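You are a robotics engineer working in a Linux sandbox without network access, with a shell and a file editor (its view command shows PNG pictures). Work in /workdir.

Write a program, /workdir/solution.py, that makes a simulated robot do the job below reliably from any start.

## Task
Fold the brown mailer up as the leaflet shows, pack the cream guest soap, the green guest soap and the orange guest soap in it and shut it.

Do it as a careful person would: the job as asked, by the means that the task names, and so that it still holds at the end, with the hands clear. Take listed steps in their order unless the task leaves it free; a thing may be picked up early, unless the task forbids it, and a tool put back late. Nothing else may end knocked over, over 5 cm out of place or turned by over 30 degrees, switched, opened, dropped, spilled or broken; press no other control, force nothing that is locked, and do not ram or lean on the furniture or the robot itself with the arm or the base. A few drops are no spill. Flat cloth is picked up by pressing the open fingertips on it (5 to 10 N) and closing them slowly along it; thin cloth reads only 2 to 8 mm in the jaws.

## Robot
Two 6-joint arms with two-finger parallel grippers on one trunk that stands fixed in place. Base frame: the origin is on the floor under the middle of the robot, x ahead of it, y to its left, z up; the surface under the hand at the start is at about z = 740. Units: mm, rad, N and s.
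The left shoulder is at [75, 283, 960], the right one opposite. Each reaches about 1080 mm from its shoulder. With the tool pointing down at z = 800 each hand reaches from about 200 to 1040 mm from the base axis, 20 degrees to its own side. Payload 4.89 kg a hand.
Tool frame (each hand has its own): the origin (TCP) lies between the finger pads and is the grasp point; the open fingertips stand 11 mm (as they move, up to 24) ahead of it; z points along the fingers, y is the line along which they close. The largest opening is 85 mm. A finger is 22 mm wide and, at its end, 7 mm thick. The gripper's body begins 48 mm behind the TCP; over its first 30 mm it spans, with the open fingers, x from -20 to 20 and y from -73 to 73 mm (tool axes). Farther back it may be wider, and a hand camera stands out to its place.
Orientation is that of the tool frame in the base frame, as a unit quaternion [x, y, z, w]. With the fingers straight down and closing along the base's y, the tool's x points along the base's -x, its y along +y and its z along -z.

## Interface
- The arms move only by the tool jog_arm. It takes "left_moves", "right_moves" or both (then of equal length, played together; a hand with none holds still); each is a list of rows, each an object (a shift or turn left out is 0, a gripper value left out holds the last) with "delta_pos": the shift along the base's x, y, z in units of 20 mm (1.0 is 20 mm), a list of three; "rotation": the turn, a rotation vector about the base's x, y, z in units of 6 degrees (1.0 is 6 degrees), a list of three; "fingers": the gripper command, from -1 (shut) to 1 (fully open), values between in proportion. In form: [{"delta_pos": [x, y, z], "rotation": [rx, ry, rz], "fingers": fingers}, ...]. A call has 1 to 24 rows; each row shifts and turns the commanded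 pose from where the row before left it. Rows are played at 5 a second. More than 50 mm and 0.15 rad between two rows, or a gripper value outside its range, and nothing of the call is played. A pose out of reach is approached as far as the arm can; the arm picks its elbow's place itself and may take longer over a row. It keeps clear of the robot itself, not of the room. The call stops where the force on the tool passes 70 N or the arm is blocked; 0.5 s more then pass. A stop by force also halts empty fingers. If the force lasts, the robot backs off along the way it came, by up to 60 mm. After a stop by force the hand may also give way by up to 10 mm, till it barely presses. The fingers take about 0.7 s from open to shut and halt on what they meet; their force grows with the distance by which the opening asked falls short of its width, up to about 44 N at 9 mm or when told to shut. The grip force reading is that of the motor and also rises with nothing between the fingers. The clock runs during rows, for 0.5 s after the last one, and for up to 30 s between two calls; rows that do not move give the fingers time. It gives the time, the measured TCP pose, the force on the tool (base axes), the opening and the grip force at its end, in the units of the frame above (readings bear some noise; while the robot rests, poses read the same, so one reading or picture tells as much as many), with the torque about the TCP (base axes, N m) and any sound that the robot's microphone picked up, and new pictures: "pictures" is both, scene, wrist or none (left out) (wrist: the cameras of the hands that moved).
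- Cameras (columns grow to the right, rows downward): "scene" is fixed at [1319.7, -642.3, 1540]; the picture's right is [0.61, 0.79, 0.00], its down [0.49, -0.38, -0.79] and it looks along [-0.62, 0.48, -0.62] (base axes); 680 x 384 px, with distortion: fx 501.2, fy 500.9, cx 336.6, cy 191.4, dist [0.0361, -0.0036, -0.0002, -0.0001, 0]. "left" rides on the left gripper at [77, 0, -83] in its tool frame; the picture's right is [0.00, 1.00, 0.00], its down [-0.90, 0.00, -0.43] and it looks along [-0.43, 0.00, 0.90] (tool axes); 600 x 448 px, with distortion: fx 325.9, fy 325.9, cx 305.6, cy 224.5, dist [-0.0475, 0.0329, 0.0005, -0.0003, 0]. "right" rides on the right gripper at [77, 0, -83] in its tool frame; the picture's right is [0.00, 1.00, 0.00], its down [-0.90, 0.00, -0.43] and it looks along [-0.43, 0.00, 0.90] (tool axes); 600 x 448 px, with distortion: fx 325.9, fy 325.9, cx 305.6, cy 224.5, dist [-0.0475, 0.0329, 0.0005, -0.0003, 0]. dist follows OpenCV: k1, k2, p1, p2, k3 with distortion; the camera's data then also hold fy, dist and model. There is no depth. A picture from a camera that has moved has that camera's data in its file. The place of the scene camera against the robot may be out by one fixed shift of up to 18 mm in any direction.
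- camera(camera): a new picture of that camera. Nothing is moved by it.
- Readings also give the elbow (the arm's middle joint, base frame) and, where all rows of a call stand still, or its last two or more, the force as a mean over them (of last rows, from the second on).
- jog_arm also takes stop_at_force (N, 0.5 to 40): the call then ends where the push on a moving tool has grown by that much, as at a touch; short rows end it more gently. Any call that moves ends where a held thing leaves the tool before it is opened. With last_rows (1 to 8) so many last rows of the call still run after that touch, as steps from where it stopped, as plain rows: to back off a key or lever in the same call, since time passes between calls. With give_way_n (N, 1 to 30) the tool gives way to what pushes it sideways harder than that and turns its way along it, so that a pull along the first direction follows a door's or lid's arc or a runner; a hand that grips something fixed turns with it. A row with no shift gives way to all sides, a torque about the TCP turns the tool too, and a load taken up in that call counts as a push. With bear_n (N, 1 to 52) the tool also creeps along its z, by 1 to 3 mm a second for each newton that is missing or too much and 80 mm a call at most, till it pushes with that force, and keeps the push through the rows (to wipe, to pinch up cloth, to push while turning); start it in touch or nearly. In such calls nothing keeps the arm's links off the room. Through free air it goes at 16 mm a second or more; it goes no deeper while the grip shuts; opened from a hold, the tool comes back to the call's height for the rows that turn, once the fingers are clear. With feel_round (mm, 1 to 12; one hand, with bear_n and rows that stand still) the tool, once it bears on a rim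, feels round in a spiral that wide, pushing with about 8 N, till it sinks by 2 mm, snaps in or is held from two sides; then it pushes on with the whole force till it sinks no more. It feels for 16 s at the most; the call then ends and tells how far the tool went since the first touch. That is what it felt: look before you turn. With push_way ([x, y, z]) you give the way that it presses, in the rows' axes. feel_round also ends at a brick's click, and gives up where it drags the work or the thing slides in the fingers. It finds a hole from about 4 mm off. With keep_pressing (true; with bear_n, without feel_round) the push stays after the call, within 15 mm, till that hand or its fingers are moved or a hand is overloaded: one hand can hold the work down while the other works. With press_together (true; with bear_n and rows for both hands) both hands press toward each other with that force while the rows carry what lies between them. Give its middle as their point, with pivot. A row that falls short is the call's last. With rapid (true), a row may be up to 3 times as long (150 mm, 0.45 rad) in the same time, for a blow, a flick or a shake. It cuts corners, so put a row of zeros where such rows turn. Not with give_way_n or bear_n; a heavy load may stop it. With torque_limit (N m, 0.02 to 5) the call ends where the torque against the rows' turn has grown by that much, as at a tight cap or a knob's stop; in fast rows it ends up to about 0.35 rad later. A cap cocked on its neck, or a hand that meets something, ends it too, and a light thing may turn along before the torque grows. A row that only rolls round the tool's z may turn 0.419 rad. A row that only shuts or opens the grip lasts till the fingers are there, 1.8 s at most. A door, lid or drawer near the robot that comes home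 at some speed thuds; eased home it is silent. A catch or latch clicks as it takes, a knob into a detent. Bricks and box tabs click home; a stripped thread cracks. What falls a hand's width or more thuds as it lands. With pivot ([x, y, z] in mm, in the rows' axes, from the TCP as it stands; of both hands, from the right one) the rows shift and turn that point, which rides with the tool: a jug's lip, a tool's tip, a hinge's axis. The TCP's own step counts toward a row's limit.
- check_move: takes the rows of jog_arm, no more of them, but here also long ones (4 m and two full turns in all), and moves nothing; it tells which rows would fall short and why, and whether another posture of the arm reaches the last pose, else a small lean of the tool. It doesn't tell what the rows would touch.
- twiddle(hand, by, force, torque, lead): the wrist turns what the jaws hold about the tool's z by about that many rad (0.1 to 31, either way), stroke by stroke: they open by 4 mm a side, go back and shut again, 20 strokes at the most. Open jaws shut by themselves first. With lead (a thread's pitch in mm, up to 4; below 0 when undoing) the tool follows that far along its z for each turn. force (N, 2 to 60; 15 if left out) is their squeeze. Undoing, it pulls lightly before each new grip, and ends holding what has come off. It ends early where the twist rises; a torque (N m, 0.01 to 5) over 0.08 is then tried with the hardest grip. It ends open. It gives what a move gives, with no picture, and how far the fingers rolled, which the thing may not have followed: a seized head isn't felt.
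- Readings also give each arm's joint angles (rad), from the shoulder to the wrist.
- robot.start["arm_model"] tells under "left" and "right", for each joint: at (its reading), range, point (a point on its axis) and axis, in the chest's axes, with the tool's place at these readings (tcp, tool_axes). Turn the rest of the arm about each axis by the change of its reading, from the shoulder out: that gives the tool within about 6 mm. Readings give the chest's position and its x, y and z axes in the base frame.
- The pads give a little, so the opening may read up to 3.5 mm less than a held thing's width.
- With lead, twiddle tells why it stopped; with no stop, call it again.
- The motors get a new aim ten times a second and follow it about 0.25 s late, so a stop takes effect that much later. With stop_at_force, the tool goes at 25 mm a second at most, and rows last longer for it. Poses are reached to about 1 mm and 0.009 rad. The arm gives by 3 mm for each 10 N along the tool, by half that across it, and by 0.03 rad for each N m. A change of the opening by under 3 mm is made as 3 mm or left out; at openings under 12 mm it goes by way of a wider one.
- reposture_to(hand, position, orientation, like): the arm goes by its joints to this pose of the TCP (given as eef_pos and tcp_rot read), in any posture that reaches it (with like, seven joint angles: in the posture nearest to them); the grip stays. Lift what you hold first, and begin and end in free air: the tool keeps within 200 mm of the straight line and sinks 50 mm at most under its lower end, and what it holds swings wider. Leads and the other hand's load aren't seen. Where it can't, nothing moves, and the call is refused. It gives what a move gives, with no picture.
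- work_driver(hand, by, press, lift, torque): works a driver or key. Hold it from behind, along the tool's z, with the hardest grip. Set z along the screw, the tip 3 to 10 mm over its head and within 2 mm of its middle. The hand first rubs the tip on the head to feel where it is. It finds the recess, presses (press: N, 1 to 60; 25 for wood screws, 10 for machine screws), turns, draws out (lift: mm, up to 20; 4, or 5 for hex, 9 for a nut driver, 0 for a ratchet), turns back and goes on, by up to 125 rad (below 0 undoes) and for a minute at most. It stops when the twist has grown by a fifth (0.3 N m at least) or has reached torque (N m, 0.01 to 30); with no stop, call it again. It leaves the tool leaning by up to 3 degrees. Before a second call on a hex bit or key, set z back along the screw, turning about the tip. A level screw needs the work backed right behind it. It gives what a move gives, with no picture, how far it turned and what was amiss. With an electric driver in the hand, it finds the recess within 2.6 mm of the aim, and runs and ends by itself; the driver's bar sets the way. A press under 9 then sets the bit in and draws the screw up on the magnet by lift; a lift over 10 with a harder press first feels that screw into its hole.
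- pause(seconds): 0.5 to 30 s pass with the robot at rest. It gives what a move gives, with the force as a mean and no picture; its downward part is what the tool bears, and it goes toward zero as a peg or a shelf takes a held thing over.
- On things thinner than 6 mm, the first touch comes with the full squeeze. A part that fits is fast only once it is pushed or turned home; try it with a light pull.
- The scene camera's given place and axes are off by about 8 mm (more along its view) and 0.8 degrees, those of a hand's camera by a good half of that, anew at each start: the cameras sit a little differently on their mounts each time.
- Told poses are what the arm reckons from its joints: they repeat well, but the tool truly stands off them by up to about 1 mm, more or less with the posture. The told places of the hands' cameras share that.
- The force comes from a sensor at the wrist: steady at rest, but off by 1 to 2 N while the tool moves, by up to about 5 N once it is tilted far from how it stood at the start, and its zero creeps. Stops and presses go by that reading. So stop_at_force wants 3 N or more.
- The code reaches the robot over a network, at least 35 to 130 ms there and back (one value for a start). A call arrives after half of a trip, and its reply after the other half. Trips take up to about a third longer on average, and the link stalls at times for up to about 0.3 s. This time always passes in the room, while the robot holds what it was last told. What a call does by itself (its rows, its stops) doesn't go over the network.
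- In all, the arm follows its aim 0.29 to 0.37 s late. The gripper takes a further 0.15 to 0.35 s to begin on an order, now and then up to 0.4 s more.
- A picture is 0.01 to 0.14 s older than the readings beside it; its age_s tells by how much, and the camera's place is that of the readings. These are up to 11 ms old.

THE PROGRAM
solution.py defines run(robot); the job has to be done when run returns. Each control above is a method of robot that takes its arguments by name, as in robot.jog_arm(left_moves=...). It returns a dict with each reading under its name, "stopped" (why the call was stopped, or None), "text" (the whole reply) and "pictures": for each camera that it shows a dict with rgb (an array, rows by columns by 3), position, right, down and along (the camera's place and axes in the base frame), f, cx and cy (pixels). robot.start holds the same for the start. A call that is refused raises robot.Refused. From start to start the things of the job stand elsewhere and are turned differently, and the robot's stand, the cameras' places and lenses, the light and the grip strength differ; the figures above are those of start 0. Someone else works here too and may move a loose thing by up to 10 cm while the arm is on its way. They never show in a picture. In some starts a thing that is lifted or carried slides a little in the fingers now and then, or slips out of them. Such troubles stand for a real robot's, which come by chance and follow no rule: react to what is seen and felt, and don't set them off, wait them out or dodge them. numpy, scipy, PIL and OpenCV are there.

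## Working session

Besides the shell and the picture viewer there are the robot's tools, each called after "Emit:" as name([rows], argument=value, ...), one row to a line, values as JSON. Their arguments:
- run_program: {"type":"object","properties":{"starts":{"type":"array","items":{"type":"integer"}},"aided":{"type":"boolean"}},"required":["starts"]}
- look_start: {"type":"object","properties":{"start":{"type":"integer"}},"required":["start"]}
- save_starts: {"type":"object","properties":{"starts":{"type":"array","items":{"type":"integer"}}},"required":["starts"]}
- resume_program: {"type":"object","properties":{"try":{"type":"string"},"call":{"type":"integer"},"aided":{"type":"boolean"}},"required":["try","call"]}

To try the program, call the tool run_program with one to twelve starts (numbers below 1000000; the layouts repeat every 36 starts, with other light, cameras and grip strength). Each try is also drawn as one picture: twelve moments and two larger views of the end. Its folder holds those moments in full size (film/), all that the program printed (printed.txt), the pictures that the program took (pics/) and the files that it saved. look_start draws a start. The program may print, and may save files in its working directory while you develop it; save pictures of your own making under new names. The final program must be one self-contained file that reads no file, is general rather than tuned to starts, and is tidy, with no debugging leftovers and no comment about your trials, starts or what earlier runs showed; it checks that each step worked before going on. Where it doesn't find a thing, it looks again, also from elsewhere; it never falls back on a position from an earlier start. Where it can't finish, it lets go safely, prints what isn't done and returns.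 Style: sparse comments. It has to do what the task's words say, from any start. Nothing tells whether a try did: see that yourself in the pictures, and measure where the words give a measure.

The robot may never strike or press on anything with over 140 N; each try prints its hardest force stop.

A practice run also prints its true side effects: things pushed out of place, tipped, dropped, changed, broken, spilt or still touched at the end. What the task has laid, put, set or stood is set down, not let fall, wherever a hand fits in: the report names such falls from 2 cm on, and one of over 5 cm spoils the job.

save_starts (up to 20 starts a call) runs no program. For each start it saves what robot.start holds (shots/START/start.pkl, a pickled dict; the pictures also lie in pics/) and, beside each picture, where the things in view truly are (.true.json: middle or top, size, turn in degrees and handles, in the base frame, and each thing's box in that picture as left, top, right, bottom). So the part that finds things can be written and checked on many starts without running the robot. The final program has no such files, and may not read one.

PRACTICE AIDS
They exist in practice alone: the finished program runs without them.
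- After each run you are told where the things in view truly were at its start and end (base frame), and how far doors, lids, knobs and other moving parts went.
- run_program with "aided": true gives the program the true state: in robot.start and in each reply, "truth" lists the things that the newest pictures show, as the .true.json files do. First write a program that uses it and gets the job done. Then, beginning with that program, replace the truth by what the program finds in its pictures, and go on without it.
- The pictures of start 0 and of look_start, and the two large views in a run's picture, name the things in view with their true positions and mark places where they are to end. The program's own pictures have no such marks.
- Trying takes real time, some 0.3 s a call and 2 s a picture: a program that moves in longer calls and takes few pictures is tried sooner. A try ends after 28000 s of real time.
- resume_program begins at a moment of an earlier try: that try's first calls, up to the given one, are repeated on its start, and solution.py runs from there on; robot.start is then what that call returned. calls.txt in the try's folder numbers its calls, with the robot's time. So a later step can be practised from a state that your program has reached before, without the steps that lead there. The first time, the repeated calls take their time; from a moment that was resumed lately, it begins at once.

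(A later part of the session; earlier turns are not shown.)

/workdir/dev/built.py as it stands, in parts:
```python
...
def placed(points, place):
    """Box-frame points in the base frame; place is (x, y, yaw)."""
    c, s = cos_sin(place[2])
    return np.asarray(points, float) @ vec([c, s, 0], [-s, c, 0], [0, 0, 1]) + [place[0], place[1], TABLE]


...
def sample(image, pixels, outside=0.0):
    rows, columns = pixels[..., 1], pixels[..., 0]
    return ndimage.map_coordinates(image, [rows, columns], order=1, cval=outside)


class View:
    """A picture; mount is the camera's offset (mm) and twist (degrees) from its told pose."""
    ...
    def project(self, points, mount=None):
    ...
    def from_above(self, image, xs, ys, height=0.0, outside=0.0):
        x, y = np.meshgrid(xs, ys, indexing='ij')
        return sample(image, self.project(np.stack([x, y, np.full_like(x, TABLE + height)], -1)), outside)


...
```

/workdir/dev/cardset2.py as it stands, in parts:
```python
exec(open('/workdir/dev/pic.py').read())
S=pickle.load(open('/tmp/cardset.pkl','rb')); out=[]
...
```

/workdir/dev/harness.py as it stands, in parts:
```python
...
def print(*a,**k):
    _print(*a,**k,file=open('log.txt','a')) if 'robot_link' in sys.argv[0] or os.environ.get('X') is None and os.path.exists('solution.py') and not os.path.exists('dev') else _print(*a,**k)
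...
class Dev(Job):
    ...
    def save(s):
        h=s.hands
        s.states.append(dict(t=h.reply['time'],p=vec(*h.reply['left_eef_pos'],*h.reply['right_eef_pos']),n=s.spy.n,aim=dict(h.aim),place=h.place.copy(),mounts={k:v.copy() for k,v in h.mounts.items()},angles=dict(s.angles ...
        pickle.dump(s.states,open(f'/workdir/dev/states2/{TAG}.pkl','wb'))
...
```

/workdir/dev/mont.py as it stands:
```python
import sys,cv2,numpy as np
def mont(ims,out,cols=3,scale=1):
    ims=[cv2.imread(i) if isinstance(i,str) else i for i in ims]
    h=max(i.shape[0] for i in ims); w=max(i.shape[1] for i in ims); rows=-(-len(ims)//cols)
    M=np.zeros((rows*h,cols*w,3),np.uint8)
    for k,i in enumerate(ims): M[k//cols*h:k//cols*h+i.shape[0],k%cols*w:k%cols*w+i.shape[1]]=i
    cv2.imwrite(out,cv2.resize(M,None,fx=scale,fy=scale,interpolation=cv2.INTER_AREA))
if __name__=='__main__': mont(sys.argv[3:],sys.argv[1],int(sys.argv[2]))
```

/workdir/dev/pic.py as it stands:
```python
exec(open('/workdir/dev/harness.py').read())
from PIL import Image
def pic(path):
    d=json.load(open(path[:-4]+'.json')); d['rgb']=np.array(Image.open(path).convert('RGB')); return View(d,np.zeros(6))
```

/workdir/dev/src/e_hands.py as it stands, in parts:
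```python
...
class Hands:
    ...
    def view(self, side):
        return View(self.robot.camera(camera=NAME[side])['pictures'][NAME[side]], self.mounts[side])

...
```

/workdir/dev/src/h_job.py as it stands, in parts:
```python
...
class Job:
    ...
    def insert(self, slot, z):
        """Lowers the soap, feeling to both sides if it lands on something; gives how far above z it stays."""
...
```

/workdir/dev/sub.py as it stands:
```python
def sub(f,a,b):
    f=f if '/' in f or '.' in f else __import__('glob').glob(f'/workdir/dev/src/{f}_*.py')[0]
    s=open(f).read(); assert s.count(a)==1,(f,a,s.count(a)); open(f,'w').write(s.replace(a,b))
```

```bash
cd /workdir; cat > dev/cardset3.py <<'EOF'
import pickle,numpy as np
from PIL import Image
S=pickle.load(open('/tmp/cardset2.pkl','rb'))
F={
'brown':lambda c,w,t:(c[...,0]-c[...,2])/(c.sum(-1)+20)-t,
'RG':lambda c,w,t:(c[...,0]/w[0]-c[...,1]/w[1]),
'logRG':lambda c,w,t:np.log((c[...,0]/w[0]+.04)/(c[...,1]/w[1]+.04)),
'logRG.1':lambda c,w,t:np.log((c[...,0]/w[0]+.1)/(c[...,1]/w[1]+.1)),
'logRG.2':lambda c,w,t:np.log((c[...,0]/w[0]+.2)/(c[...,1]/w[1]+.2)),
'rawRG':lambda c,w,t:np.log((c[...,0]+20)/(c[...,1]+20))-np.log((w[0]+20)/(w[1]+20)),
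}
for k,f in F.items():
    A=[];B=[]
    for i,e in enumerate(S):
        v=np.median(f(e['rgb'],e['white'],e['table']),1); sd=np.median(e['sd'],1)
        c=v[sd>3]; t=v[(sd<-4)&(e['ds']<e['ds'][np.argmin([*(sd>0)[:-1],False])]+20)]
        if len(c): A.append((c.min(),i))
        if len(t): B.append((t.max(),i))
    a=np.array(A);b=np.array(B)
    print(k,'card',np.percentile(a[:,0],[0,.5,1,2,5,20,50]).round(3),'table',np.percentile(b[:,0],[50,80,95,98,99,99.5,100]).round(3), '1009', b[-1].round(3))
EOF
dev/py dev/cardset3.py; cat dev/py
```

```text
brown card [-0.07  -0.037 -0.011  0.005  0.034  0.113  0.156] table [0.005 0.011 0.056 0.069 0.074 0.085 0.299] 1009 [8.70e-02 2.09e+03]
RG card [-0.     0.002  0.003  0.004  0.007  0.023  0.066] table [0.004 0.01  0.017 0.026 0.049 0.059 0.113] 1009 [3.00e-02 2.09e+03]
logRG card [-0.006  0.031  0.04   0.067  0.109  0.176  0.233] table [0.004 0.011 0.029 0.051 0.061 0.088 0.385] 1009 [7.30e-02 2.09e+03]
logRG.1 card [-0.002  0.015  0.021  0.034  0.058  0.141  0.203] table [0.004 0.01  0.026 0.046 0.054 0.082 0.316] 1009 [6.30e-02 2.09e+03]
logRG.2 card [-0.001  0.008  0.013  0.02   0.032  0.091  0.169] table [0.004 0.009 0.022 0.038 0.049 0.072 0.246] 1009 [5.20e-02 2.09e+03]
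rawRG card [-0.033  0.007  0.02   0.036  0.061  0.142  0.204] table [0.004 0.01  0.026 0.043 0.054 0.082 0.319] 1009 [6.00e-02 2.09e+03]
#!/bin/bash
cd /workdir; f=$1; python3 -c "import sys; sys.path.insert(0,'dev'); sys.argv=sys.argv[1:]; __name__='__main__'; exec(open('$f').read())" "$@"
```

```bash
cd /workdir; cat > dev/cardset4.py <<'EOF'
import pickle,numpy as np
S=pickle.load(open('/tmp/cardset2.pkl','rb'))
def brown(c,w,t): return (c[...,0]-c[...,2])/(c.sum(-1)+20)-t
def rg(c,w,k): return np.log((c[...,0]/w[0]+k)/(c[...,1]/w[1]+k))
def first(card,ds): return ds[np.argmin([*card[:-1],False])]
def cum(v,ds): return ds[np.argmax(np.cumsum([0,*v[:-1]]))]
M={'old':lambda e:first(np.median(brown(e['rgb'],e['white'],e['table']),1)>.08,e['ds'])}
for th in (.09,.11,.13,.15):
    M[f'rg{th}']=lambda e,th=th:first(np.median(rg(e['rgb'],e['white'],.04),1)>th,e['ds'])
    M[f'rgdark{th}']=lambda e,th=th:first((np.median(rg(e['rgb'],e['white'],.04),1)>th)|(np.median(e['rgb'][...,1],1)<.15*e['white'][1]),e['ds'])
    M[f'cum{th}']=lambda e,th=th:cum(np.clip(np.median(rg(e['rgb'],e['white'],.04),1)-th,-.05,.05),e['ds'])
def cls(r,d): return int(r>=85) if d==0 else int(r>=132)+int(r>=185)
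for k,m in M.items():
    bad=[];err=[]
    for i,e in enumerate(S):
        if e['dir']==0 and not e['step'].startswith('shut'): continue
        if e['dir']!=0 and not e['step'].startswith('fold_side'): continue
        t=first(np.median(e['sd'],1)>0,e['ds']); r=m(e); err.append(r-t)
        if cls(t,e['dir'])!=cls(r,e['dir']): bad.append((i,e['dir'],int(t),int(r)))
    print(k,len(err),np.percentile(err,[0,1,5,50,95,99,100]).round(),len(bad),bad[:8])
T=[(e['dir'],int(first(np.median(e['sd'],1)>0,e['ds']))) for e in S if e['step'].startswith('fold_side') and e['dir']]
import collections; print(sorted(collections.Counter(t for d,t in T).items()))
print(sorted(collections.Counter(int(first(np.median(e['sd'],1)>0,e['ds'])) for e in S if e['step'].startswith('shut') and not e['dir']).items()))
EOF
dev/py dev/cardset4.py
```

```text
old 745 [-42.  -4.  -4.  -2.   2.  18.  22.] 4 [(530, -90, 166, 124), (533, -90, 166, 124), (609, 0, 82, 88), (2090, -90, 118, 138)]
rg0.09 745 [-40.  -4.  -4.   0.   2.  12.  22.] 3 [(530, -90, 166, 126), (533, -90, 166, 126), (609, 0, 82, 88)]
rgdark0.09 745 [ -4.  -4.  -4.   0.   2.  21. 128.] 7 [(541, 90, 100, 228), (542, -90, 100, 228), (544, 90, 100, 228), (545, -90, 100, 228), (547, 90, 100, 228), (548, -90, 100, 228), (609, 0, 82, 88)]
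cum0.09 745 [-4. -4. -4.  0.  2. 12. 22.] 1 [(609, 0, 82, 88)]
rg0.11 745 [-40.  -4.  -4.  -2.   2.  11.  20.] 3 [(530, -90, 166, 126), (533, -90, 166, 126), (609, 0, 82, 86)]
rgdark0.11 745 [ -4.  -4.  -4.  -2.   2.  20. 128.] 7 [(541, 90, 100, 228), (542, -90, 100, 228), (544, 90, 100, 228), (545, -90, 100, 228), (547, 90, 100, 228), (548, -90, 100, 228), (609, 0, 82, 86)]
cum0.11 745 [-4. -4. -4. -2.  2. 11. 20.] 1 [(609, 0, 82, 86)]
rg0.13 745 [-40.  -6.  -4.  -2.   2.  11.  20.] 3 [(530, -90, 166, 126), (533, -90, 166, 126), (609, 0, 82, 86)]
rgdark0.13 745 [ -6.  -4.  -4.  -2.   2.  19. 128.] 7 [(541, 90, 100, 228), (542, -90, 100, 228), (544, 90, 100, 228), (545, -90, 100, 228), (547, 90, 100, 228), (548, -90, 100, 228), (609, 0, 82, 86)]
cum0.13 745 [-6. -4. -4. -2.  2. 11. 20.] 1 [(609, 0, 82, 86)]
rg0.15 745 [-42.  -6.  -4.  -2.   0.  11.  20.] 3 [(530, -90, 166, 124), (533, -90, 166, 124), (609, 0, 82, 86)]
rgdark0.15 745 [ -6.  -4.  -4.  -2.   0.  19. 128.] 7 [(541, 90, 100, 228), (542, -90, 100, 228), (544, 90, 100, 228), (545, -90, 100, 228), (547, 90, 100, 228), (548, -90, 100, 228), (609, 0, 82, 86)]
cum0.15 745 [-8. -5. -4. -2.  0. 11. 20.] 1 [(609, 0, 82, 86)]
[(100, 6), (118, 230), (120, 216), (122, 2), (132, 2), (134, 4), (136, 2), (154, 3), (164, 2), (166, 4), (212, 135), (214, 64)]
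[(66, 1), (68, 7), (70, 64), (82, 1), (114, 1), (116, 1)]
```

```bash
cd /workdir; cat >> dev/cardset4.py <<'EOF'
m=lambda e:cum(np.clip(np.median(rg(e['rgb'],e['white'],.04),1)-.12,-.06,.03),e['ds'])
err=[(m(e)-first(np.median(e['sd'],1)>0,e['ds'])) for e in S if e['dir'] or e['step'].startswith('shut')]
print('asym',len(err),np.percentile(err,[0,1,5,50,95,99,100]))
EOF
dev/py dev/cardset4.py | tail -1; python3 - <<'EOF'
import sys; sys.path.insert(0,'dev')
from sub import sub
sub('h','''        card = np.median(sample(view.brown, view.project(placed(lines, self.place))), 1) > view.table + 0.08
        return distances[np.argmin([*card[:-1], False])]
''','''        pixels = view.project(placed(lines, self.place))
        red, green = (np.log(sample(view.rgb[..., i], pixels) / view.white[i] + 0.04) for i in (0, 1))
        card = np.clip(np.median(red - green, 1) - 0.12, -0.06, 0.03)
        return distances[np.argmax(np.cumsum([0, *card[:-1]]))]
''')
sub('c','''        self.detail = ''','''        self.white = np.percentile(self.rgb[bright & (self.brown < self.table + 0.03)], 75, axis=0)
        self.detail = ''')
sub('d','''    white = np.percentile(view.rgb[(view.lit > 0) & (view.brown < view.table + 0.03)], 75, axis=0)
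    rgb = np.dstack([view.from_above(view.rgb[..., i] / white[i], xs, ys, 25) for i in range(3)]).astype(np.float32)
''','''    rgb = (np.dstack([view.from_above(view.rgb[..., i], xs, ys, 25) for i in range(3)]) / view.white).astype(np.float32)
''')
EOF
for i in 0 1; do tail -n1 /tmp/cand$i.log; done; ls /tmp/cand_*
```

```text
asym 1469 [-8. -4. -4. -2.  2.  2. 20.]
320 1798423380.2086926
281 1798423382.8939388ls: cannot access '/tmp/cand_*': No such file or directory
```

```bash
cd /workdir; while pgrep -f soap_cand.py >/dev/null; do sleep 5; done; ls -la /tmp/cand_*; ls runs/075_start1008/pics | tail -12; cat runs/075_start1008/printed.txt
```

```text
-rw-r--r-- 1 agent agent 170573231 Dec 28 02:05 /tmp/cand_0.pkl
-rw-r--r-- 1 agent agent 225557575 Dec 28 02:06 /tmp/cand_1.pkl
358_left.json
358_left.png
360_left.json
360_left.png
362_left.json
362_left.png
364_left.json
364_left.png
366_left.json
366_left.png
368_left.json
368_left.png
Stopped at packing the cream soap: the cream soap is not to be seen. Not done: packing the cream soap, packing the green soap, packing the orange soap, folding the left wing, folding the right wing, shutting the lid.
```

```bash
cd /workdir; ls runs/075_start1008/pics | grep left.png | tail -20 | tr '\n' ' '; ls dev/soapset | tail -5; dev/py dev/mont.py /tmp/m.png 2 $(ls runs/075_start1008/pics/*left.png | tail -12 | head -4)
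```

```text
000_left.png 016_left.png 056_left.png 058_left.png 062_left.png 330_left.png 332_left.png 334_left.png 336_left.png 338_left.png 341_left.png 356_left.png 358_left.png 360_left.png 362_left.png 364_left.png 366_left.png 368_left.png 0529.pkl
0530.pkl
0531.pkl
0532.pkl
0533.pkl
```

View /tmp/m.png

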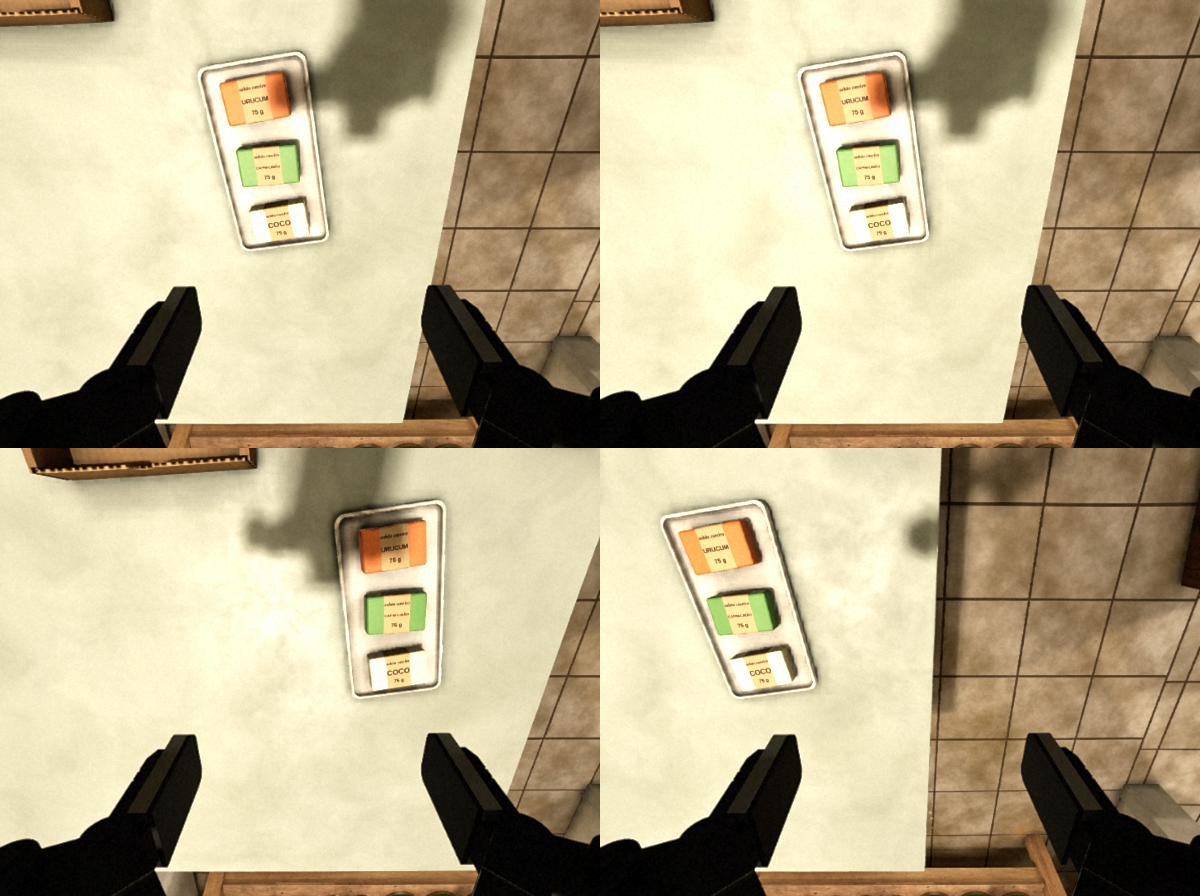

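```bash
cd /workdir; grep -n "1008" -A14 runs/075_start1008/*.txt | head -5; ls runs/075_start1008; dev/py /dev/stdin <<'EOF'
import pickle,numpy as np,collections
R=pickle.load(open('/tmp/cand_0.pkl','rb'))+pickle.load(open('/tmp/cand_1.pkl','rb'))
print(len(R),collections.Counter((r['tag'][:4],r['aug'],r['span']) for r in R)); print(R[0]['T'],R[0]['vis'],np.mean([len(r['F']) for r in R]))
np.set_printoptions(precision=2,suppress=True,linewidth=200)
for aug in (0,1):
  for c in ('cream','green','orange'):
    X=[]
    for r in R:
        if r['aug']!=aug or not r['vis'].get(c): continue
        T=r['T'][c]; P=r['P']; ok=(np.hypot(*(P[:,:2]-T[:2]).T)<5)&(np.abs((P[:,2]-T[3]+90)%180-90)<6)
        F=r['F'][ok].astype(float); X.append(F[F[:,13].argmax()])
    X=np.array(X); print(aug,c,len(X)); print(np.percentile(X,[0,2,50,98,100],axis=0))
EOF
```

```text
calls.txt
film
film.png
pics
printed.txt
solution.py
729 Counter({('shot', 0, 240): 136, ('shot', 1, 240): 42, ('73_1', 0, 240): 10, ('73_1', 0, 130): 10, ('275_', 0, 240): 9, ('275_', 0, 130): 9, ('408_', 0, 240): 8, ('408_', 0, 130): 8, ('433_', 0, 240): 7, ('472_', 0, 240): 7, ('1008', 0, 240): 7, ('472_', 0, 130): 7, ('976_', 0, 240): 6, ('0311', 0, 240): 6, ('344_', 0, 240): 6, ('435_', 0, 240): 6, ('454_', 0, 240): 6, ('89_1', 0, 240): 6, ('28_1', 0, 240): 6, ('43_1', 0, 240): 6, ('44_1', 0, 240): 6, ('60_1', 0, 240): 6, ('976_', 0, 130): 6, ('0311', 0, 130): 6, ('344_', 0, 130): 6, ('435_', 0, 130): 6, ('454_', 0, 130): 6, ('89_1', 0, 130): 6, ('28_1', 0, 130): 6, ('43_1', 0, 130): 6, ('44_1', 0, 130): 6, ('60_1', 0, 130): 6, ('472_', 1, 240): 5, ('275_', 1, 130): 5, ('436_', 0, 240): 4, ('454_', 1, 240): 4, ('73_1', 1, 240): 4, ('89_1', 1, 240): 4, ('28_1', 1, 240): 4, ('408_', 1, 130): 4, ('436_', 0, 130): 4, ('435_',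 1, 130): 4, ('73_1', 1, 130): 4, ('951_', 0, 240): 3, ('5952', 0, 240): 3, ('973_', 0, 240): 3, ('975_', 0, 240): 3, ('7408', 0, 240): 3, ('409_', 0, 240): 3, ('437_', 0, 240): 3, ('7437', 0, 240): 3, ('274_', 0, 240): 3, ('309_', 0, 240): 3, ('311_', 0, 240): 3, ('311_', 1, 240): 3, ('337_', 0, 240): 3, ('343_', 0, 240): 3, ('346_', 0, 240): 3, ('433_', 1, 240): 3, ('450_', 0, 240): 3, ('452_', 0, 240): 3, ('473_', 0, 240): 3, ('474_', 0, 240): 3, ('475_', 0, 240): 3, ('90_1', 0, 240): 3, ('491_', 0, 240): 3, ('07_1', 0, 240): 3, ('507_', 0, 240): 3, ('27_1', 0, 240): 3, ('45_1', 0, 240): 3, ('46_1', 0, 240): 3, ('7346', 0, 240): 3, ('44_1', 1, 240): 3, ('58_1', 0, 240): 3, ('60_1', 1, 240): 3, ('362_', 0, 240): 3, ('78_1', 0, 240): 3, ('80_1', 0, 240): 3, ('951_', 0, 130): 3, ('5952', 0, 130): 3, ('973_', 0, 130): 3, ('975_', 0, 130): 3, ('7408', 0, 130): 3, ('409_', 0, 130): 3, ('437_', 0, 130): 3, ('7437', 0, 130): 3, ('274_', 0, 130): 3, ('309_', 0, 130): 3, ('311_', 0, 130): 3, ('337_', 0, 130): 3, ('343_', 0, 130): 3, ('344_', 1, 130): 3, ('346_', 0, 130): 3, ('450_', 0, 130): 3, ('452_', 0, 130): 3, ('473_', 0, 130): 3, ('474_', 0, 130): 3, ('475_', 0, 130): 3, ('89_1', 1, 130): 3, ('90_1', 0, 130): 3, ('90_1', 1, 130): 3, ('491_', 0, 130): 3, ('07_1', 0, 130): 3, ('507_', 0, 130): 3, ('27_1', 0, 130): 3, ('45_1', 0, 130): 3, ('46_1', 0, 130): 3, ('46_1', 1, 130): 3, ('7346', 0, 130): 3, ('44_1', 1, 130): 3, ('58_1', 0, 130): 3, ('60_1', 1, 130): 3, ('362_', 0, 130): 3, ('78_1', 0, 130): 3, ('80_1', 0, 130): 3, ('80_1', 1, 130): 3, ('951_', 1, 240): 2, ('976_', 1, 240): 2, ('7408', 1, 240): 2, ('275_', 1, 240): 2, ('435_', 1, 240): 2, ('491_', 1, 240): 2, ('507_', 1, 240): 2, ('43_1', 1, 240): 2, ('45_1', 1, 240): 2, ('7346', 1, 240): 2, ('58_1', 1, 240): 2, ('80_1',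 1, 240): 2, ('436_', 1, 130): 2, ('309_', 1, 130): 2, ('346_', 1, 130): 2, ('450_', 1, 130): 2, ('454_', 1, 130): 2, ('472_', 1, 130): 2, ('475_', 1, 130): 2, ('491_', 1, 130): 2, ('28_1', 1, 130): 2, ('7346', 1, 130): 2, ('5952', 1, 240): 1, ('408_', 1, 240): 1, ('409_', 1, 240): 1, ('436_', 1, 240): 1, ('7437', 1, 240): 1, ('274_', 1, 240): 1, ('309_', 1, 240): 1, ('0311', 1, 240): 1, ('343_', 1, 240): 1, ('346_', 1, 240): 1, ('450_', 1, 240): 1, ('452_', 1, 240): 1, ('473_', 1, 240): 1, ('475_', 1, 240): 1, ('07_1', 1, 240): 1, ('27_1', 1, 240): 1, ('46_1', 1, 240): 1, ('344_', 1, 240): 1, ('78_1', 1, 240): 1, ('951_', 1, 130): 1, ('5952', 1, 130): 1, ('973_', 1, 130): 1, ('976_', 1, 130): 1, ('7408', 1, 130): 1, ('409_', 1, 130): 1, ('437_', 1, 130): 1, ('7437', 1, 130): 1, ('274_', 1, 130): 1, ('0311', 1, 130): 1, ('337_', 1, 130): 1, ('343_', 1, 130): 1, ('433_', 0, 130): 1, ('433_', 1, 130): 1, ('452_', 1, 130): 1, ('507_', 1, 130): 1, ('45_1', 1, 130): 1, ('43_1', 1, 130): 1, ('362_', 1, 130): 1, ('1008', 0, 130): 1, ('1008', 1, 240): 1})
{'cream': array([724., 289., 755., 100.,   0.]), 'green': array([651., 279., 755.,  95.,   0.]), 'orange': array([578., 268., 755.,  99.,   0.])} {'cream': np.True_, 'green': np.True_, 'orange': np.True_} 13575.488340192043
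0 cream 253
[[-0.18 -0.07  0.43 -0.16 -0.07  0.49  0.15 -0.01  0.46  0.01 -0.04  0.01  0.    0.13]
 [-0.09 -0.05  0.49 -0.11 -0.05  0.58  0.18 -0.    0.57  0.02 -0.03  0.02  0.    0.22]
 [ 0.06 -0.02  1.12  0.07 -0.01  1.09  0.25  0.01  0.88  0.06 -0.01  0.03  0.    0.62]
 [ 0.2   0.03  1.21  0.17  0.03  1.19  0.3   0.03  0.94  0.1   0.01  0.04  0.01  0.74]
 [ 0.24  0.04  1.24  0.26  0.04  1.22  0.32  0.04  1.02  0.12  0.01  0.04  0.03  0.78]]
0 green 384
[[ 0.02  0.    0.17  0.06  0.06  0.21  0.17  0.02  0.32 -0.02 -0.03  0.02  0.    0.03]
 [ 0.07  0.13  0.21  0.07  0.14  0.35  0.2   0.03  0.53 -0.   -0.02  0.03  0.    0.27]
 [ 0.1   0.22  0.74  0.11  0.22  0.71  0.27  0.04  0.86  0.04  0.    0.05  0.    0.69]
 [ 0.16  0.27  0.84  0.16  0.27  0.81  0.31  0.08  0.91  0.09  0.07  0.07  0.02  0.79]
 [ 0.26  0.27  0.9   0.28  0.28  0.85  0.33  0.15  0.92  0.13  0.09  0.09  0.07  0.8 ]]
0 orange 477
[[ 0.05 -0.1   0.24  0.33 -0.1   0.27  0.23 -0.02  0.28  0.02 -0.05  0.08  0.    0.06]
 [ 0.41 -0.09  0.27  0.43 -0.09  0.33  0.26 -0.01  0.41  0.05 -0.05  0.11  0.    0.28]
 [ 0.58 -0.05  0.77  0.6  -0.05  0.74  0.34  0.01  0.84  0.11 -0.03  0.17  0.    0.72]
 [ 0.72  0.01  0.86  0.74 -0.    0.83  0.42  0.02  0.89  0.24 -0.01  0.25  0.01  0.83]
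 [ 0.81  0.04  0.93  0.78  0.05  0.86  0.51  0.05  0.9   0.31  0.    0.28  0.06  0.85]]
1 cream 94
[[-0.18 -0.1   0.42 -0.16 -0.1   0.49  0.11 -0.01  0.46 -0.03 -0.04  0.01  0.    0.14]
 [-0.16 -0.09  0.49 -0.16 -0.09  0.57  0.15 -0.    0.56 -0.01 -0.03  0.02  0.    0.28]
 [-0.04 -0.03  1.03 -0.02 -0.03  1.01  0.22  0.02  0.86  0.05 -0.01  0.03  0.    0.57]
 [ 0.25  0.03  1.08  0.19  0.03  1.08  0.28  0.06  0.92  0.1   0.01  0.04  0.    0.67]
 [ 0.27  0.03  1.09  0.22  0.06  1.11  0.29  0.07  0.98  0.11  0.02  0.05  0.01  0.69]]
1 green 138
[[ 0.03  0.    0.17  0.06  0.07  0.27  0.15  0.02  0.32 -0.06 -0.04  0.02  0.    0.17]
 [ 0.07  0.13  0.2   0.07  0.15  0.36  0.18  0.03  0.4  -0.05 -0.03  0.03  0.    0.25]
 [ 0.11  0.22  0.74  0.11  0.22  0.72  0.24  0.06  0.86  0.03  0.    0.05  0.    0.68]
 [ 0.19  0.28  0.83  0.19  0.28  0.81  0.29  0.11  0.9   0.1   0.07  0.07  0.02  0.78]
 [ 0.21  0.3   0.85  0.26  0.29  0.84  0.31  0.15  0.92  0.13  0.1   0.07  0.03  0.79]]
1 orange 170
[[ 0.05 -0.09  0.24  0.38 -0.08  0.27  0.2  -0.01  0.27 -0.05 -0.06  0.08  0.    0.06]
 [ 0.35 -0.07  0.29  0.39 -0.07  0.33  0.23 -0.    0.39  0.02 -0.05  0.08  0.    0.28]
 [ 0.52 -0.    0.74  0.52 -0.01  0.71  0.3   0.03  0.83  0.1  -0.02  0.14  0.    0.73]
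 [ 0.64  0.06  0.83  0.67  0.05  0.8   0.38  0.08  0.88  0.24  0.01  0.21  0.01  0.83]
 [ 0.7   0.08  0.87  0.71  0.07  0.81  0.46  0.09  0.89  0.28  0.01  0.23  0.06  0.85]]
```

```bash
cd /workdir; cat > dev/sc_base.py <<'EOF'
import pickle,numpy as np,collections,sys,os
np.set_printoptions(precision=2,suppress=True,linewidth=200)
if not os.path.exists('/tmp/cand_all.pkl'):
    R=pickle.load(open('/tmp/cand_0.pkl','rb'))+pickle.load(open('/tmp/cand_1.pkl','rb'))
    for r in R:
        F=r['F']; keep=(F[:,13]>0.02)&(F[:,12]<.2)&(F[:,6]>0.03); r['F']=F[keep]; r['P']=r['P'][keep]
        P=r['P']; r['lab']={}
        for c in ('cream','green','orange'):
            T=r['T'].get(c)
            if T is None: r['lab'][c]=np.zeros(len(P),np.int8); continue
            d=np.hypot(*(P[:,:2]-T[:2]).T); a=np.abs((P[:,2]-T[3]+90)%180-90)
            good=(d<(5 if r['span']<150 else 9))&(a<(6 if r['span']<150 else 10))
            r['lab'][c]=np.where(good,2,np.where((d<20)&(a<20),1,0)).astype(np.int8)
            if not r['vis'].get(c): r['lab'][c][d<45]=1
    pickle.dump(R,open('/tmp/cand_all.pkl','wb'))
R=pickle.load(open('/tmp/cand_all.pkl','rb'))
def evaluate(score,colours=('cream','green','orange'),show=4):
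    for c in colours:
        t=[];f=[];near=[];err=[]
        for i,r in enumerate(R):
            if not len(r['F']): continue
            s=score(r['F'].astype(np.float32),c); L=r['lab'][c]
            if (L==0).any(): f.append((s[L==0].max(),i,np.flatnonzero(L==0)[s[L==0].argmax()]))
            if r['vis'].get(c) and (L==2).any():
                t.append((s[L==2].max(),i,np.flatnonzero(L==2)[s[L==2].argmax()],f[-1][0]))
                if r['span']<150:
                    k=np.flatnonzero(L>0)[s[L>0].argmax()]; T=r['T'][c]; d=r['P'][k,:2]-T[:2]; a=np.radians(T[3]); err.append((abs(d@[np.cos(a),np.sin(a)]),abs(d@[-np.sin(a),np.cos(a)]),abs((r['P'][k,2]-T[3]+90)%180-90)))
        t=np.array(t);f=np.array(f)
        print(c,'true',np.percentile(t[:,0],[0,.5,1,2,5,50]),'false',np.percentile(f[:,0],[50,95,98,99,99.5,100]),'inv',(t[:,0]<t[:,3]).sum(),'margin',np.sort(t[:,0]-t[:,3])[:5],'err99',np.percentile(err,99,axis=0),np.max(err,axis=0))
        for name,a in (('  T',t[np.argsort(t[:,0])[:show]]),('  F',f[np.argsort(-f[:,0])[:show]])):
            for x in a: r=R[int(x[1])]; print(name,f'{x[0]:.2f}',r['f'][-8:-4],r['aug'],r['span'],r['F'][int(x[2])].astype(float),r['P'][int(x[2])])
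EOF
cat > dev/sc1.py <<'EOF'
exec(open('dev/sc_base.py').read())
print(sum(len(r['F']) for r in R))
D={'cream':(-0.19,-0.025),'green':(-0.16,0.18),'orange':(0.25,-0.05)}
def score(F,c):
    d=complex(*D[c]); B=F[:,6]+1j*F[:,7]
    z=[(F[:,i]+1j*F[:,i+1]-B)/d for i in (0,3)]
    ends=[np.minimum(q.real,1)-np.abs(q.imag) for q in z]
    band=np.maximum(np.abs(B-(.29+.03j))-.1,0)
    return .5*F[:,13]+.25*(ends[0]+ends[1])-.1*np.abs(ends[0]-ends[1])-3*band-2*F[:,12]
evaluate(score)
EOF
time dev/py dev/sc1.py
```

```text
5649992
cream true [0.39 0.42 0.45 0.47 0.5  0.71] false [0.53 0.63 0.64 0.66 0.66 0.7 ] inv 40 margin [-0.2  -0.18 -0.14 -0.14 -0.14] err99 [3.57 2.71 7.  ] [3.58 3.9  7.  ]
  T 0.39 0395 1 130 [-0.04 -0.03  1.02  0.17  0.06  0.72  0.21  0.07  0.85  0.03  0.02  0.02 -0.    0.43] [621.83  70.12 -30.  ]
  T 0.41 0293 1 130 [ 0.23  0.03  0.58 -0.06 -0.03  1.02  0.26  0.07  0.83  0.06 -0.    0.04  0.    0.64] [660.28 300.87  70.  ]
  T 0.43 0301 1 130 [ 0.27  0.    0.55 -0.1  -0.05  1.03  0.28  0.04  0.81  0.09 -0.02  0.05  0.    0.69] [710.61 343.52  50.  ]
  T 0.44 0292 0 240 [ 0.16  0.01  0.77  0.14  0.01  0.81  0.26  0.01  0.49  0.05 -0.02  0.03  0.    0.46] [660.28 300.87  60.  ]
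  F 0.70 0002 0 240 [ 0.05 -0.02  1.11  0.07 -0.01  1.13  0.24  0.01  0.9   0.08 -0.01  0.03  0.    0.48] [768. 150. -30.]
  F 0.67 0459 1 130 [ 0.19 -0.    0.89 -0.11 -0.02  1.07  0.38  0.03  0.81  0.05 -0.03  0.1   0.    0.4 ] [700.38 190.42  66.  ]
  F 0.67 0093 0 240 [ 0.06 -0.02  1.12  0.06 -0.02  1.    0.28  0.01  0.81  0.08 -0.01  0.03  0.01  0.38] [938. 120.  72.]
  F 0.67 0004 0 240 [ 0.01 -0.02  1.05  0.03 -0.02  1.01  0.26  0.01  0.9   0.05 -0.01  0.03  0.    0.35] [818.  36. -12.]
green true [0.27 0.43 0.46 0.51 0.61 0.76] false [0.3  0.45 0.48 0.51 0.59 0.79] inv 7 margin [-0.3  -0.28 -0.21 -0.21 -0.2 ] err99 [2.59 3.75 3.  ] [2.85 3.9  4.  ]
  T 0.27 0055 1 240 [ 0.06  0.12  0.7   0.15  0.2   0.75  0.25  0.09  0.82  0.05  0.04  0.05 -0.    0.27] [720. 294.  42.]
  T 0.29 0055 0 240 [0.06 0.12 0.71 0.16 0.21 0.73 0.26 0.08 0.82 0.05 0.04 0.05 0.   0.28] [720. 294.  36.]
  T 0.40 0122 1 240 [0.13 0.21 0.8  0.12 0.19 0.81 0.18 0.07 0.9  0.   0.01 0.03 0.   0.57] [638. 159. -78.]
  T 0.44 0002 1 240 [0.08 0.15 0.79 0.11 0.2  0.79 0.2  0.04 0.92 0.08 0.05 0.05 0.   0.28] [810. 228. -30.]
  F 0.79 0002 0 240 [0.12 0.22 0.71 0.12 0.24 0.63 0.27 0.05 0.82 0.06 0.03 0.05 0.   0.63] [801. 216. -30.]
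  F 0.74 0019 0 240 [0.11 0.23 0.62 0.11 0.24 0.56 0.27 0.06 0.77 0.08 0.05 0.06 0.   0.49] [880. 269. -18.]
  F 0.73 0002 1 240 [0.12 0.22 0.71 0.12 0.24 0.63 0.25 0.06 0.81 0.05 0.02 0.05 0.   0.63] [801. 216. -30.]
  F 0.63 0034 0 240 [ 0.09  0.18  0.76  0.11  0.19  0.73  0.25  0.03  0.88  0.1   0.07  0.06 -0.    0.41] [932. 270.  24.]
orange true [0.14 0.37 0.41 0.54 0.6  0.79] false [0.15 0.31 0.36 0.45 0.64 0.83] inv 7 margin [-0.44 -0.43 -0.42 -0.41 -0.32] err99 [2.55 3.49 3.  ] [3.28 4.72 4.  ]
  T 0.14 0055 1 240 [ 0.37 -0.03  0.68  0.48 -0.02  0.74  0.35  0.01  0.79  0.2  -0.01  0.17  0.    0.16] [768. 234.  48.]
  T 0.16 0055 0 240 [ 0.4  -0.04  0.69  0.52 -0.04  0.75  0.38 -0.    0.8   0.21 -0.02  0.2   0.    0.17] [768. 234.  48.]
  T 0.36 0019 0 240 [ 0.46 -0.03  0.67  0.53 -0.04  0.78  0.34 -0.    0.85  0.23 -0.02  0.2   0.    0.19] [868. 212. -24.]
  T 0.37 0002 1 240 [ 0.38 -0.02  0.75  0.38 -0.01  0.72  0.22  0.01  0.8   0.2  -0.    0.13  0.    0.14] [846. 300. -30.]
  F 0.83 0002 0 240 [ 0.6  -0.05  0.73  0.7  -0.05  0.72  0.37  0.01  0.84  0.16 -0.02  0.21 -0.    0.74] [837. 282. -30.]
  F 0.81 0002 1 240 [ 0.56 -0.02  0.71  0.64 -0.02  0.69  0.34  0.03  0.83  0.16 -0.02  0.18  0.    0.74] [837. 282. -30.]
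  F 0.74 0100 0 240 [ 0.61 -0.02  0.7   0.63 -0.03  0.6   0.37  0.02  0.77  0.21 -0.01  0.21  0.    0.54] [881. 159. -30.]
  F 0.73 0100 1 240 [ 0.61 -0.02  0.7   0.62 -0.02  0.59  0.37  0.02  0.77  0.21 -0.01  0.2   0.    0.54] [881. 159. -30.]
real	0m2.126s
user	0m1.802s
sys	0m0.413s
```

```bash
cd /workdir; rm /tmp/cand_all.pkl; python3 - <<'EOF'
s=open('dev/sc_base.py').read()
s=s.replace("(d<(5 if r['span']<150 else 9))&(a<(6 if r['span']<150 else 10))","(d<(5 if r['span']<150 else 28 if r['tag'][:4]=='shot' else 10))&(a<(6 if r['span']<150 else 13))").replace("(d<20)&(a<20)","(d<(35 if r['tag'][:4]=='shot' else 20))&(a<25)")
open('dev/sc_base.py','w').write(s)
EOF
cat > dev/sc2.py <<'EOF'
exec(open('dev/sc_base.py').read())
from scipy.optimize import minimize
D={'cream':(-0.19,-0.025),'green':(-0.16,0.18),'orange':(0.25,-0.05)}
LUM={'cream':.22,'green':-.16,'orange':-.1}
def feats(F,c):
    d=complex(*D[c]); B=F[:,6]+1j*F[:,7]; S=F[:,9]+1j*F[:,10]; E=[F[:,i]+1j*F[:,i+1] for i in (0,3)]
    z=[(e-B)/d for e in E]; m=(z[0]+z[1])/2
    resid=F[:,11]-(.164*(abs(E[0])**2+abs(E[1])**2)+.31*abs(B)**2+.362*abs(S)**2)
    con=abs((E[0]+E[1])/2-B)
    lum=np.log((F[:,2]+F[:,5]+.1)/(2*F[:,8]+.1))
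    return dict(edge=F[:,13],ends=np.minimum(m.real,1),off=abs(m.imag),asym=abs(z[0]-z[1]),band=np.maximum(abs(B-(.29+.03j))-.08,0),res=np.sqrt(np.maximum(resid,0)),
       sur=abs(S-.05),bs=np.minimum((B-S).real,.2),lum=abs(lum-LUM[c]),dark=F[:,12])
def train(names,colours):
    X={c:[np.column_stack([feats(r['F'].astype(np.float32),c)[n] for n in names]) if len(r['F']) else None for r in R] for c in colours}
    w=np.array([dict(edge=5,ends=5,off=-5,asym=-1,band=-30,dark=-10).get(n,0.) for n in names]+[-6.]); neg=[]
    for it in range(5):
        pos=[]
        for c in colours:
            for r,x in zip(R,X[c]):
                if x is None: continue
                s=x@w[:-1]; L=r['lab'][c]
                if (L==0).any(): neg.append(x[L==0][s[L==0].argmax()])
                if r['vis'].get(c) and (L==2).any(): pos.append(x[L==2][s[L==2].argmax()])
        P,N=np.array(pos),np.unique(np.array(neg),axis=0); sd=np.vstack([P,N]).std(0)
        w=minimize(lambda w:np.logaddexp(0,-(P@w[:-1]+w[-1])).sum()+np.logaddexp(0,N@w[:-1]+w[-1]).sum()+.3*((w[:-1]*sd)**2).sum(),w,method='BFGS').x
    w=w/w[0]; print(dict(zip(names+['1'],w.round(2).tolist())))
    return lambda F,c:np.column_stack([feats(F,c)[n] for n in names])@w[:-1]+w[-1]
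if __name__=='__main__' and len(sys.argv)<2:
    names=['edge','ends','off','asym','band','res','sur','bs','lum','dark']
    for cs in (['cream'],['green','orange']): evaluate(train(names,cs),cs)
EOF
time dev/py dev/sc2.py
```

```text
{'edge': 1.0, 'ends': 0.66, 'off': -0.39, 'asym': -0.09, 'band': -0.09, 'res': -3.92, 'sur': 0.74, 'bs': 0.15, 'lum': -0.37, 'dark': -2.4, '1': -0.69}
cream true [-0.18 -0.14 -0.1  -0.05  0.    0.28] false [-0.29 -0.1  -0.    0.04  0.06  0.16] inv 7 margin [-0.1  -0.04 -0.04 -0.03 -0.01] err99 [2.88 1.78 7.  ] [2.88 2.67 7.  ]
  T -0.18 0395 1 130 [-0.04 -0.03  1.02  0.17  0.06  0.72  0.21  0.07  0.85  0.03  0.02  0.02 -0.    0.43] [621.83  70.12 -30.  ]
  T -0.15 0292 0 240 [ 0.18  0.02  0.75  0.15  0.01  0.81  0.26  0.01  0.49  0.04 -0.02  0.03 -0.    0.5 ] [660.28 300.87  66.  ]
  T -0.14 0062 1 240 [-0.09 -0.05  1.   -0.07 -0.05  0.97  0.2   0.05  0.9   0.09  0.01  0.03  0.    0.46] [774. 165. -30.]
  T -0.10 0484 1 240 [ 0.1   0.01  0.82 -0.15 -0.07  1.04  0.24  0.02  0.68  0.01 -0.01  0.04 -0.    0.49] [856.38 262.    84.  ]
  F 0.16 0369 0 130 [ 0.02 -0.02  0.93  0.14  0.    0.87  0.23  0.02  0.64  0.06  0.    0.02 -0.    0.62] [830.02 102.04  62.  ]
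  F 0.06 0161 1 130 [ 0.02 -0.02  0.93  0.11  0.02  0.87  0.22  0.03  0.65  0.05  0.    0.02 -0.    0.56] [702.96 261.65  62.  ]
  F 0.06 0161 0 130 [ 0.03 -0.01  0.91  0.13  0.01  0.9   0.23  0.03  0.67  0.06  0.    0.03 -0.    0.52] [702.96 259.65  66.  ]
  F 0.06 0245 0 130 [ 0.03 -0.02  0.84  0.14 -0.01  0.97  0.26  0.02  0.76  0.05 -0.01  0.03 -0.    0.49] [716.96 230.05  50.  ]
{'edge': 1.0, 'ends': 0.45, 'off': -0.88, 'asym': -0.14, 'band': -0.79, 'res': -0.0, 'sur': -0.7, 'bs': 1.33, 'lum': -0.36, 'dark': -3.53, '1': -0.76}
green true [0.03 0.1  0.18 0.27 0.32 0.5 ] false [-0.37 -0.24 -0.22 -0.2  -0.19 -0.13] inv 0 margin [0.38 0.43 0.47 0.53 0.54] err99 [2.64 3.75 3.  ] [2.85 3.9  4.  ]
  T 0.03 0122 1 240 [0.13 0.21 0.8  0.12 0.19 0.81 0.18 0.07 0.9  0.   0.01 0.03 0.   0.57] [638. 159. -78.]
  T 0.08 0020 0 240 [ 0.15  0.21  0.77  0.15  0.23  0.69  0.21  0.08  0.86  0.06  0.02  0.04 -0.    0.6 ] [773. 174. -66.]
  T 0.09 0326 1 240 [ 0.1   0.15  0.83  0.13  0.17  0.81  0.19  0.06  0.86 -0.02 -0.    0.03 -0.    0.52] [687.03 319.06  -6.  ]
  T 0.12 0251 1 130 [ 0.1   0.26  0.76  0.1   0.27  0.74  0.16  0.09  0.88  0.02  0.03  0.04 -0.    0.71] [762.42 164.77 -82.  ]
  F -0.13 0467 0 130 [ 0.15  0.01  0.51  0.13 -0.02  1.15  0.29 -0.    0.8   0.04 -0.02  0.04  0.    0.7 ] [712.51 343.65  46.  ]
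  F -0.17 0187 0 130 [0.09 0.15 0.83 0.11 0.2  0.58 0.27 0.06 0.88 0.06 0.03 0.06 0.   0.22] [856.87 109.63 -14.  ]
  F -0.18 0407 0 130 [ 0.17  0.03  0.62  0.07 -0.01  1.11  0.25  0.02  0.84  0.05 -0.01  0.03  0.    0.69] [710.88 344.18  46.  ]
  F -0.19 0069 0 240 [0.11 0.17 0.7  0.1  0.15 0.78 0.21 0.06 0.86 0.06 0.05 0.04 0.   0.21] [812. 256.  42.]
orange true [0.05 0.12 0.15 0.19 0.28 0.5 ] false [-0.46 -0.33 -0.29 -0.28 -0.27 -0.19] inv 0 margin [0.49 0.52 0.54 0.57 0.57] err99 [2.43 3.62 2.  ] [3.28 3.82 3.  ]
  T 0.05 0464 1 240 [ 0.43  0.05  0.8   0.5  -0.04  0.56  0.33  0.03  0.63  0.05 -0.01  0.12 -0.    0.45] [581.94 268.   -84.  ]
  T 0.09 0462 1 240 [ 0.44  0.01  0.78  0.47 -0.06  0.55  0.32  0.01  0.58  0.04 -0.02  0.12 -0.    0.47] [578.94 268.   -78.  ]
  T 0.11 0284 0 240 [ 0.52 -0.08  0.55  0.55 -0.09  0.56  0.33 -0.01  0.53  0.07 -0.03  0.14  0.    0.44] [709.55 128.9   72.  ]
  T 0.12 0282 0 240 [ 0.52 -0.08  0.57  0.57 -0.09  0.61  0.33 -0.01  0.54  0.07 -0.03  0.15 -0.    0.44] [709.55 128.9   72.  ]
  F -0.19 0079 0 240 [ 0.16  0.    0.23  0.17 -0.02  0.64  0.18 -0.    0.47  0.13 -0.    0.03  0.    0.66] [1042.  476.    0.]
  F -0.24 0467 0 130 [ 0.15  0.01  0.51  0.13 -0.02  1.15  0.29 -0.    0.8   0.04 -0.02  0.04  0.    0.7 ] [712.51 343.65  46.  ]
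  F -0.27 0407 0 130 [ 0.17  0.03  0.62  0.07 -0.01  1.11  0.25  0.02  0.84  0.05 -0.01  0.03  0.    0.69] [710.88 344.18  46.  ]
  F -0.27 0136 0 240 [0.19 0.   0.57 0.18 0.   0.53 0.18 0.   0.6  0.11 0.01 0.03 0.   0.49] [1101.48  469.8     0.  ]
real	0m24.523s
user	0m20.999s
sys	0m3.622s
```

```bash
cd /workdir; cat > dev/sc_show.py <<'EOF'
exec(open('/workdir/dev/pic.py').read())
ims=[]
for a in sys.argv[1:]:
    n,x,y,yaw=a.split(','); e=pickle.load(open(f'dev/soapset/{n}.pkl','rb')); v=View(e['data'],e['mount']); im=np.ascontiguousarray(e['data']['rgb']).copy()
    def draw(p,col):
        for h in (35,17): cv2.polylines(im,[v.project(placed([(-h,-23,25),(h,-23,25),(h,23,25),(-h,23,25)],p)).astype(np.int32)],True,col,1)
    T=e['T'].get('cream')
    if T is not None: draw((*T[:2],T[3]),(0,0,255))
    draw((float(x),float(y),float(yaw)),(255,0,0)); cv2.putText(im,n,(5,20),0,.7,(255,0,255),2); ims.append(im[:400])
while len(ims)%3: ims.append(ims[0]*0)
Image.fromarray(np.vstack([np.hstack(ims[i:i+3]) for i in range(0,len(ims),3)])).save('/tmp/m.png')
EOF
dev/py dev/sc_show.py 0369,830,102,62 0161,703,261.6,62 0245,717,230,50 0395,621.8,70,-30 0292,660,301,66 0484,856,262,84
```

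```text
(no output)
```

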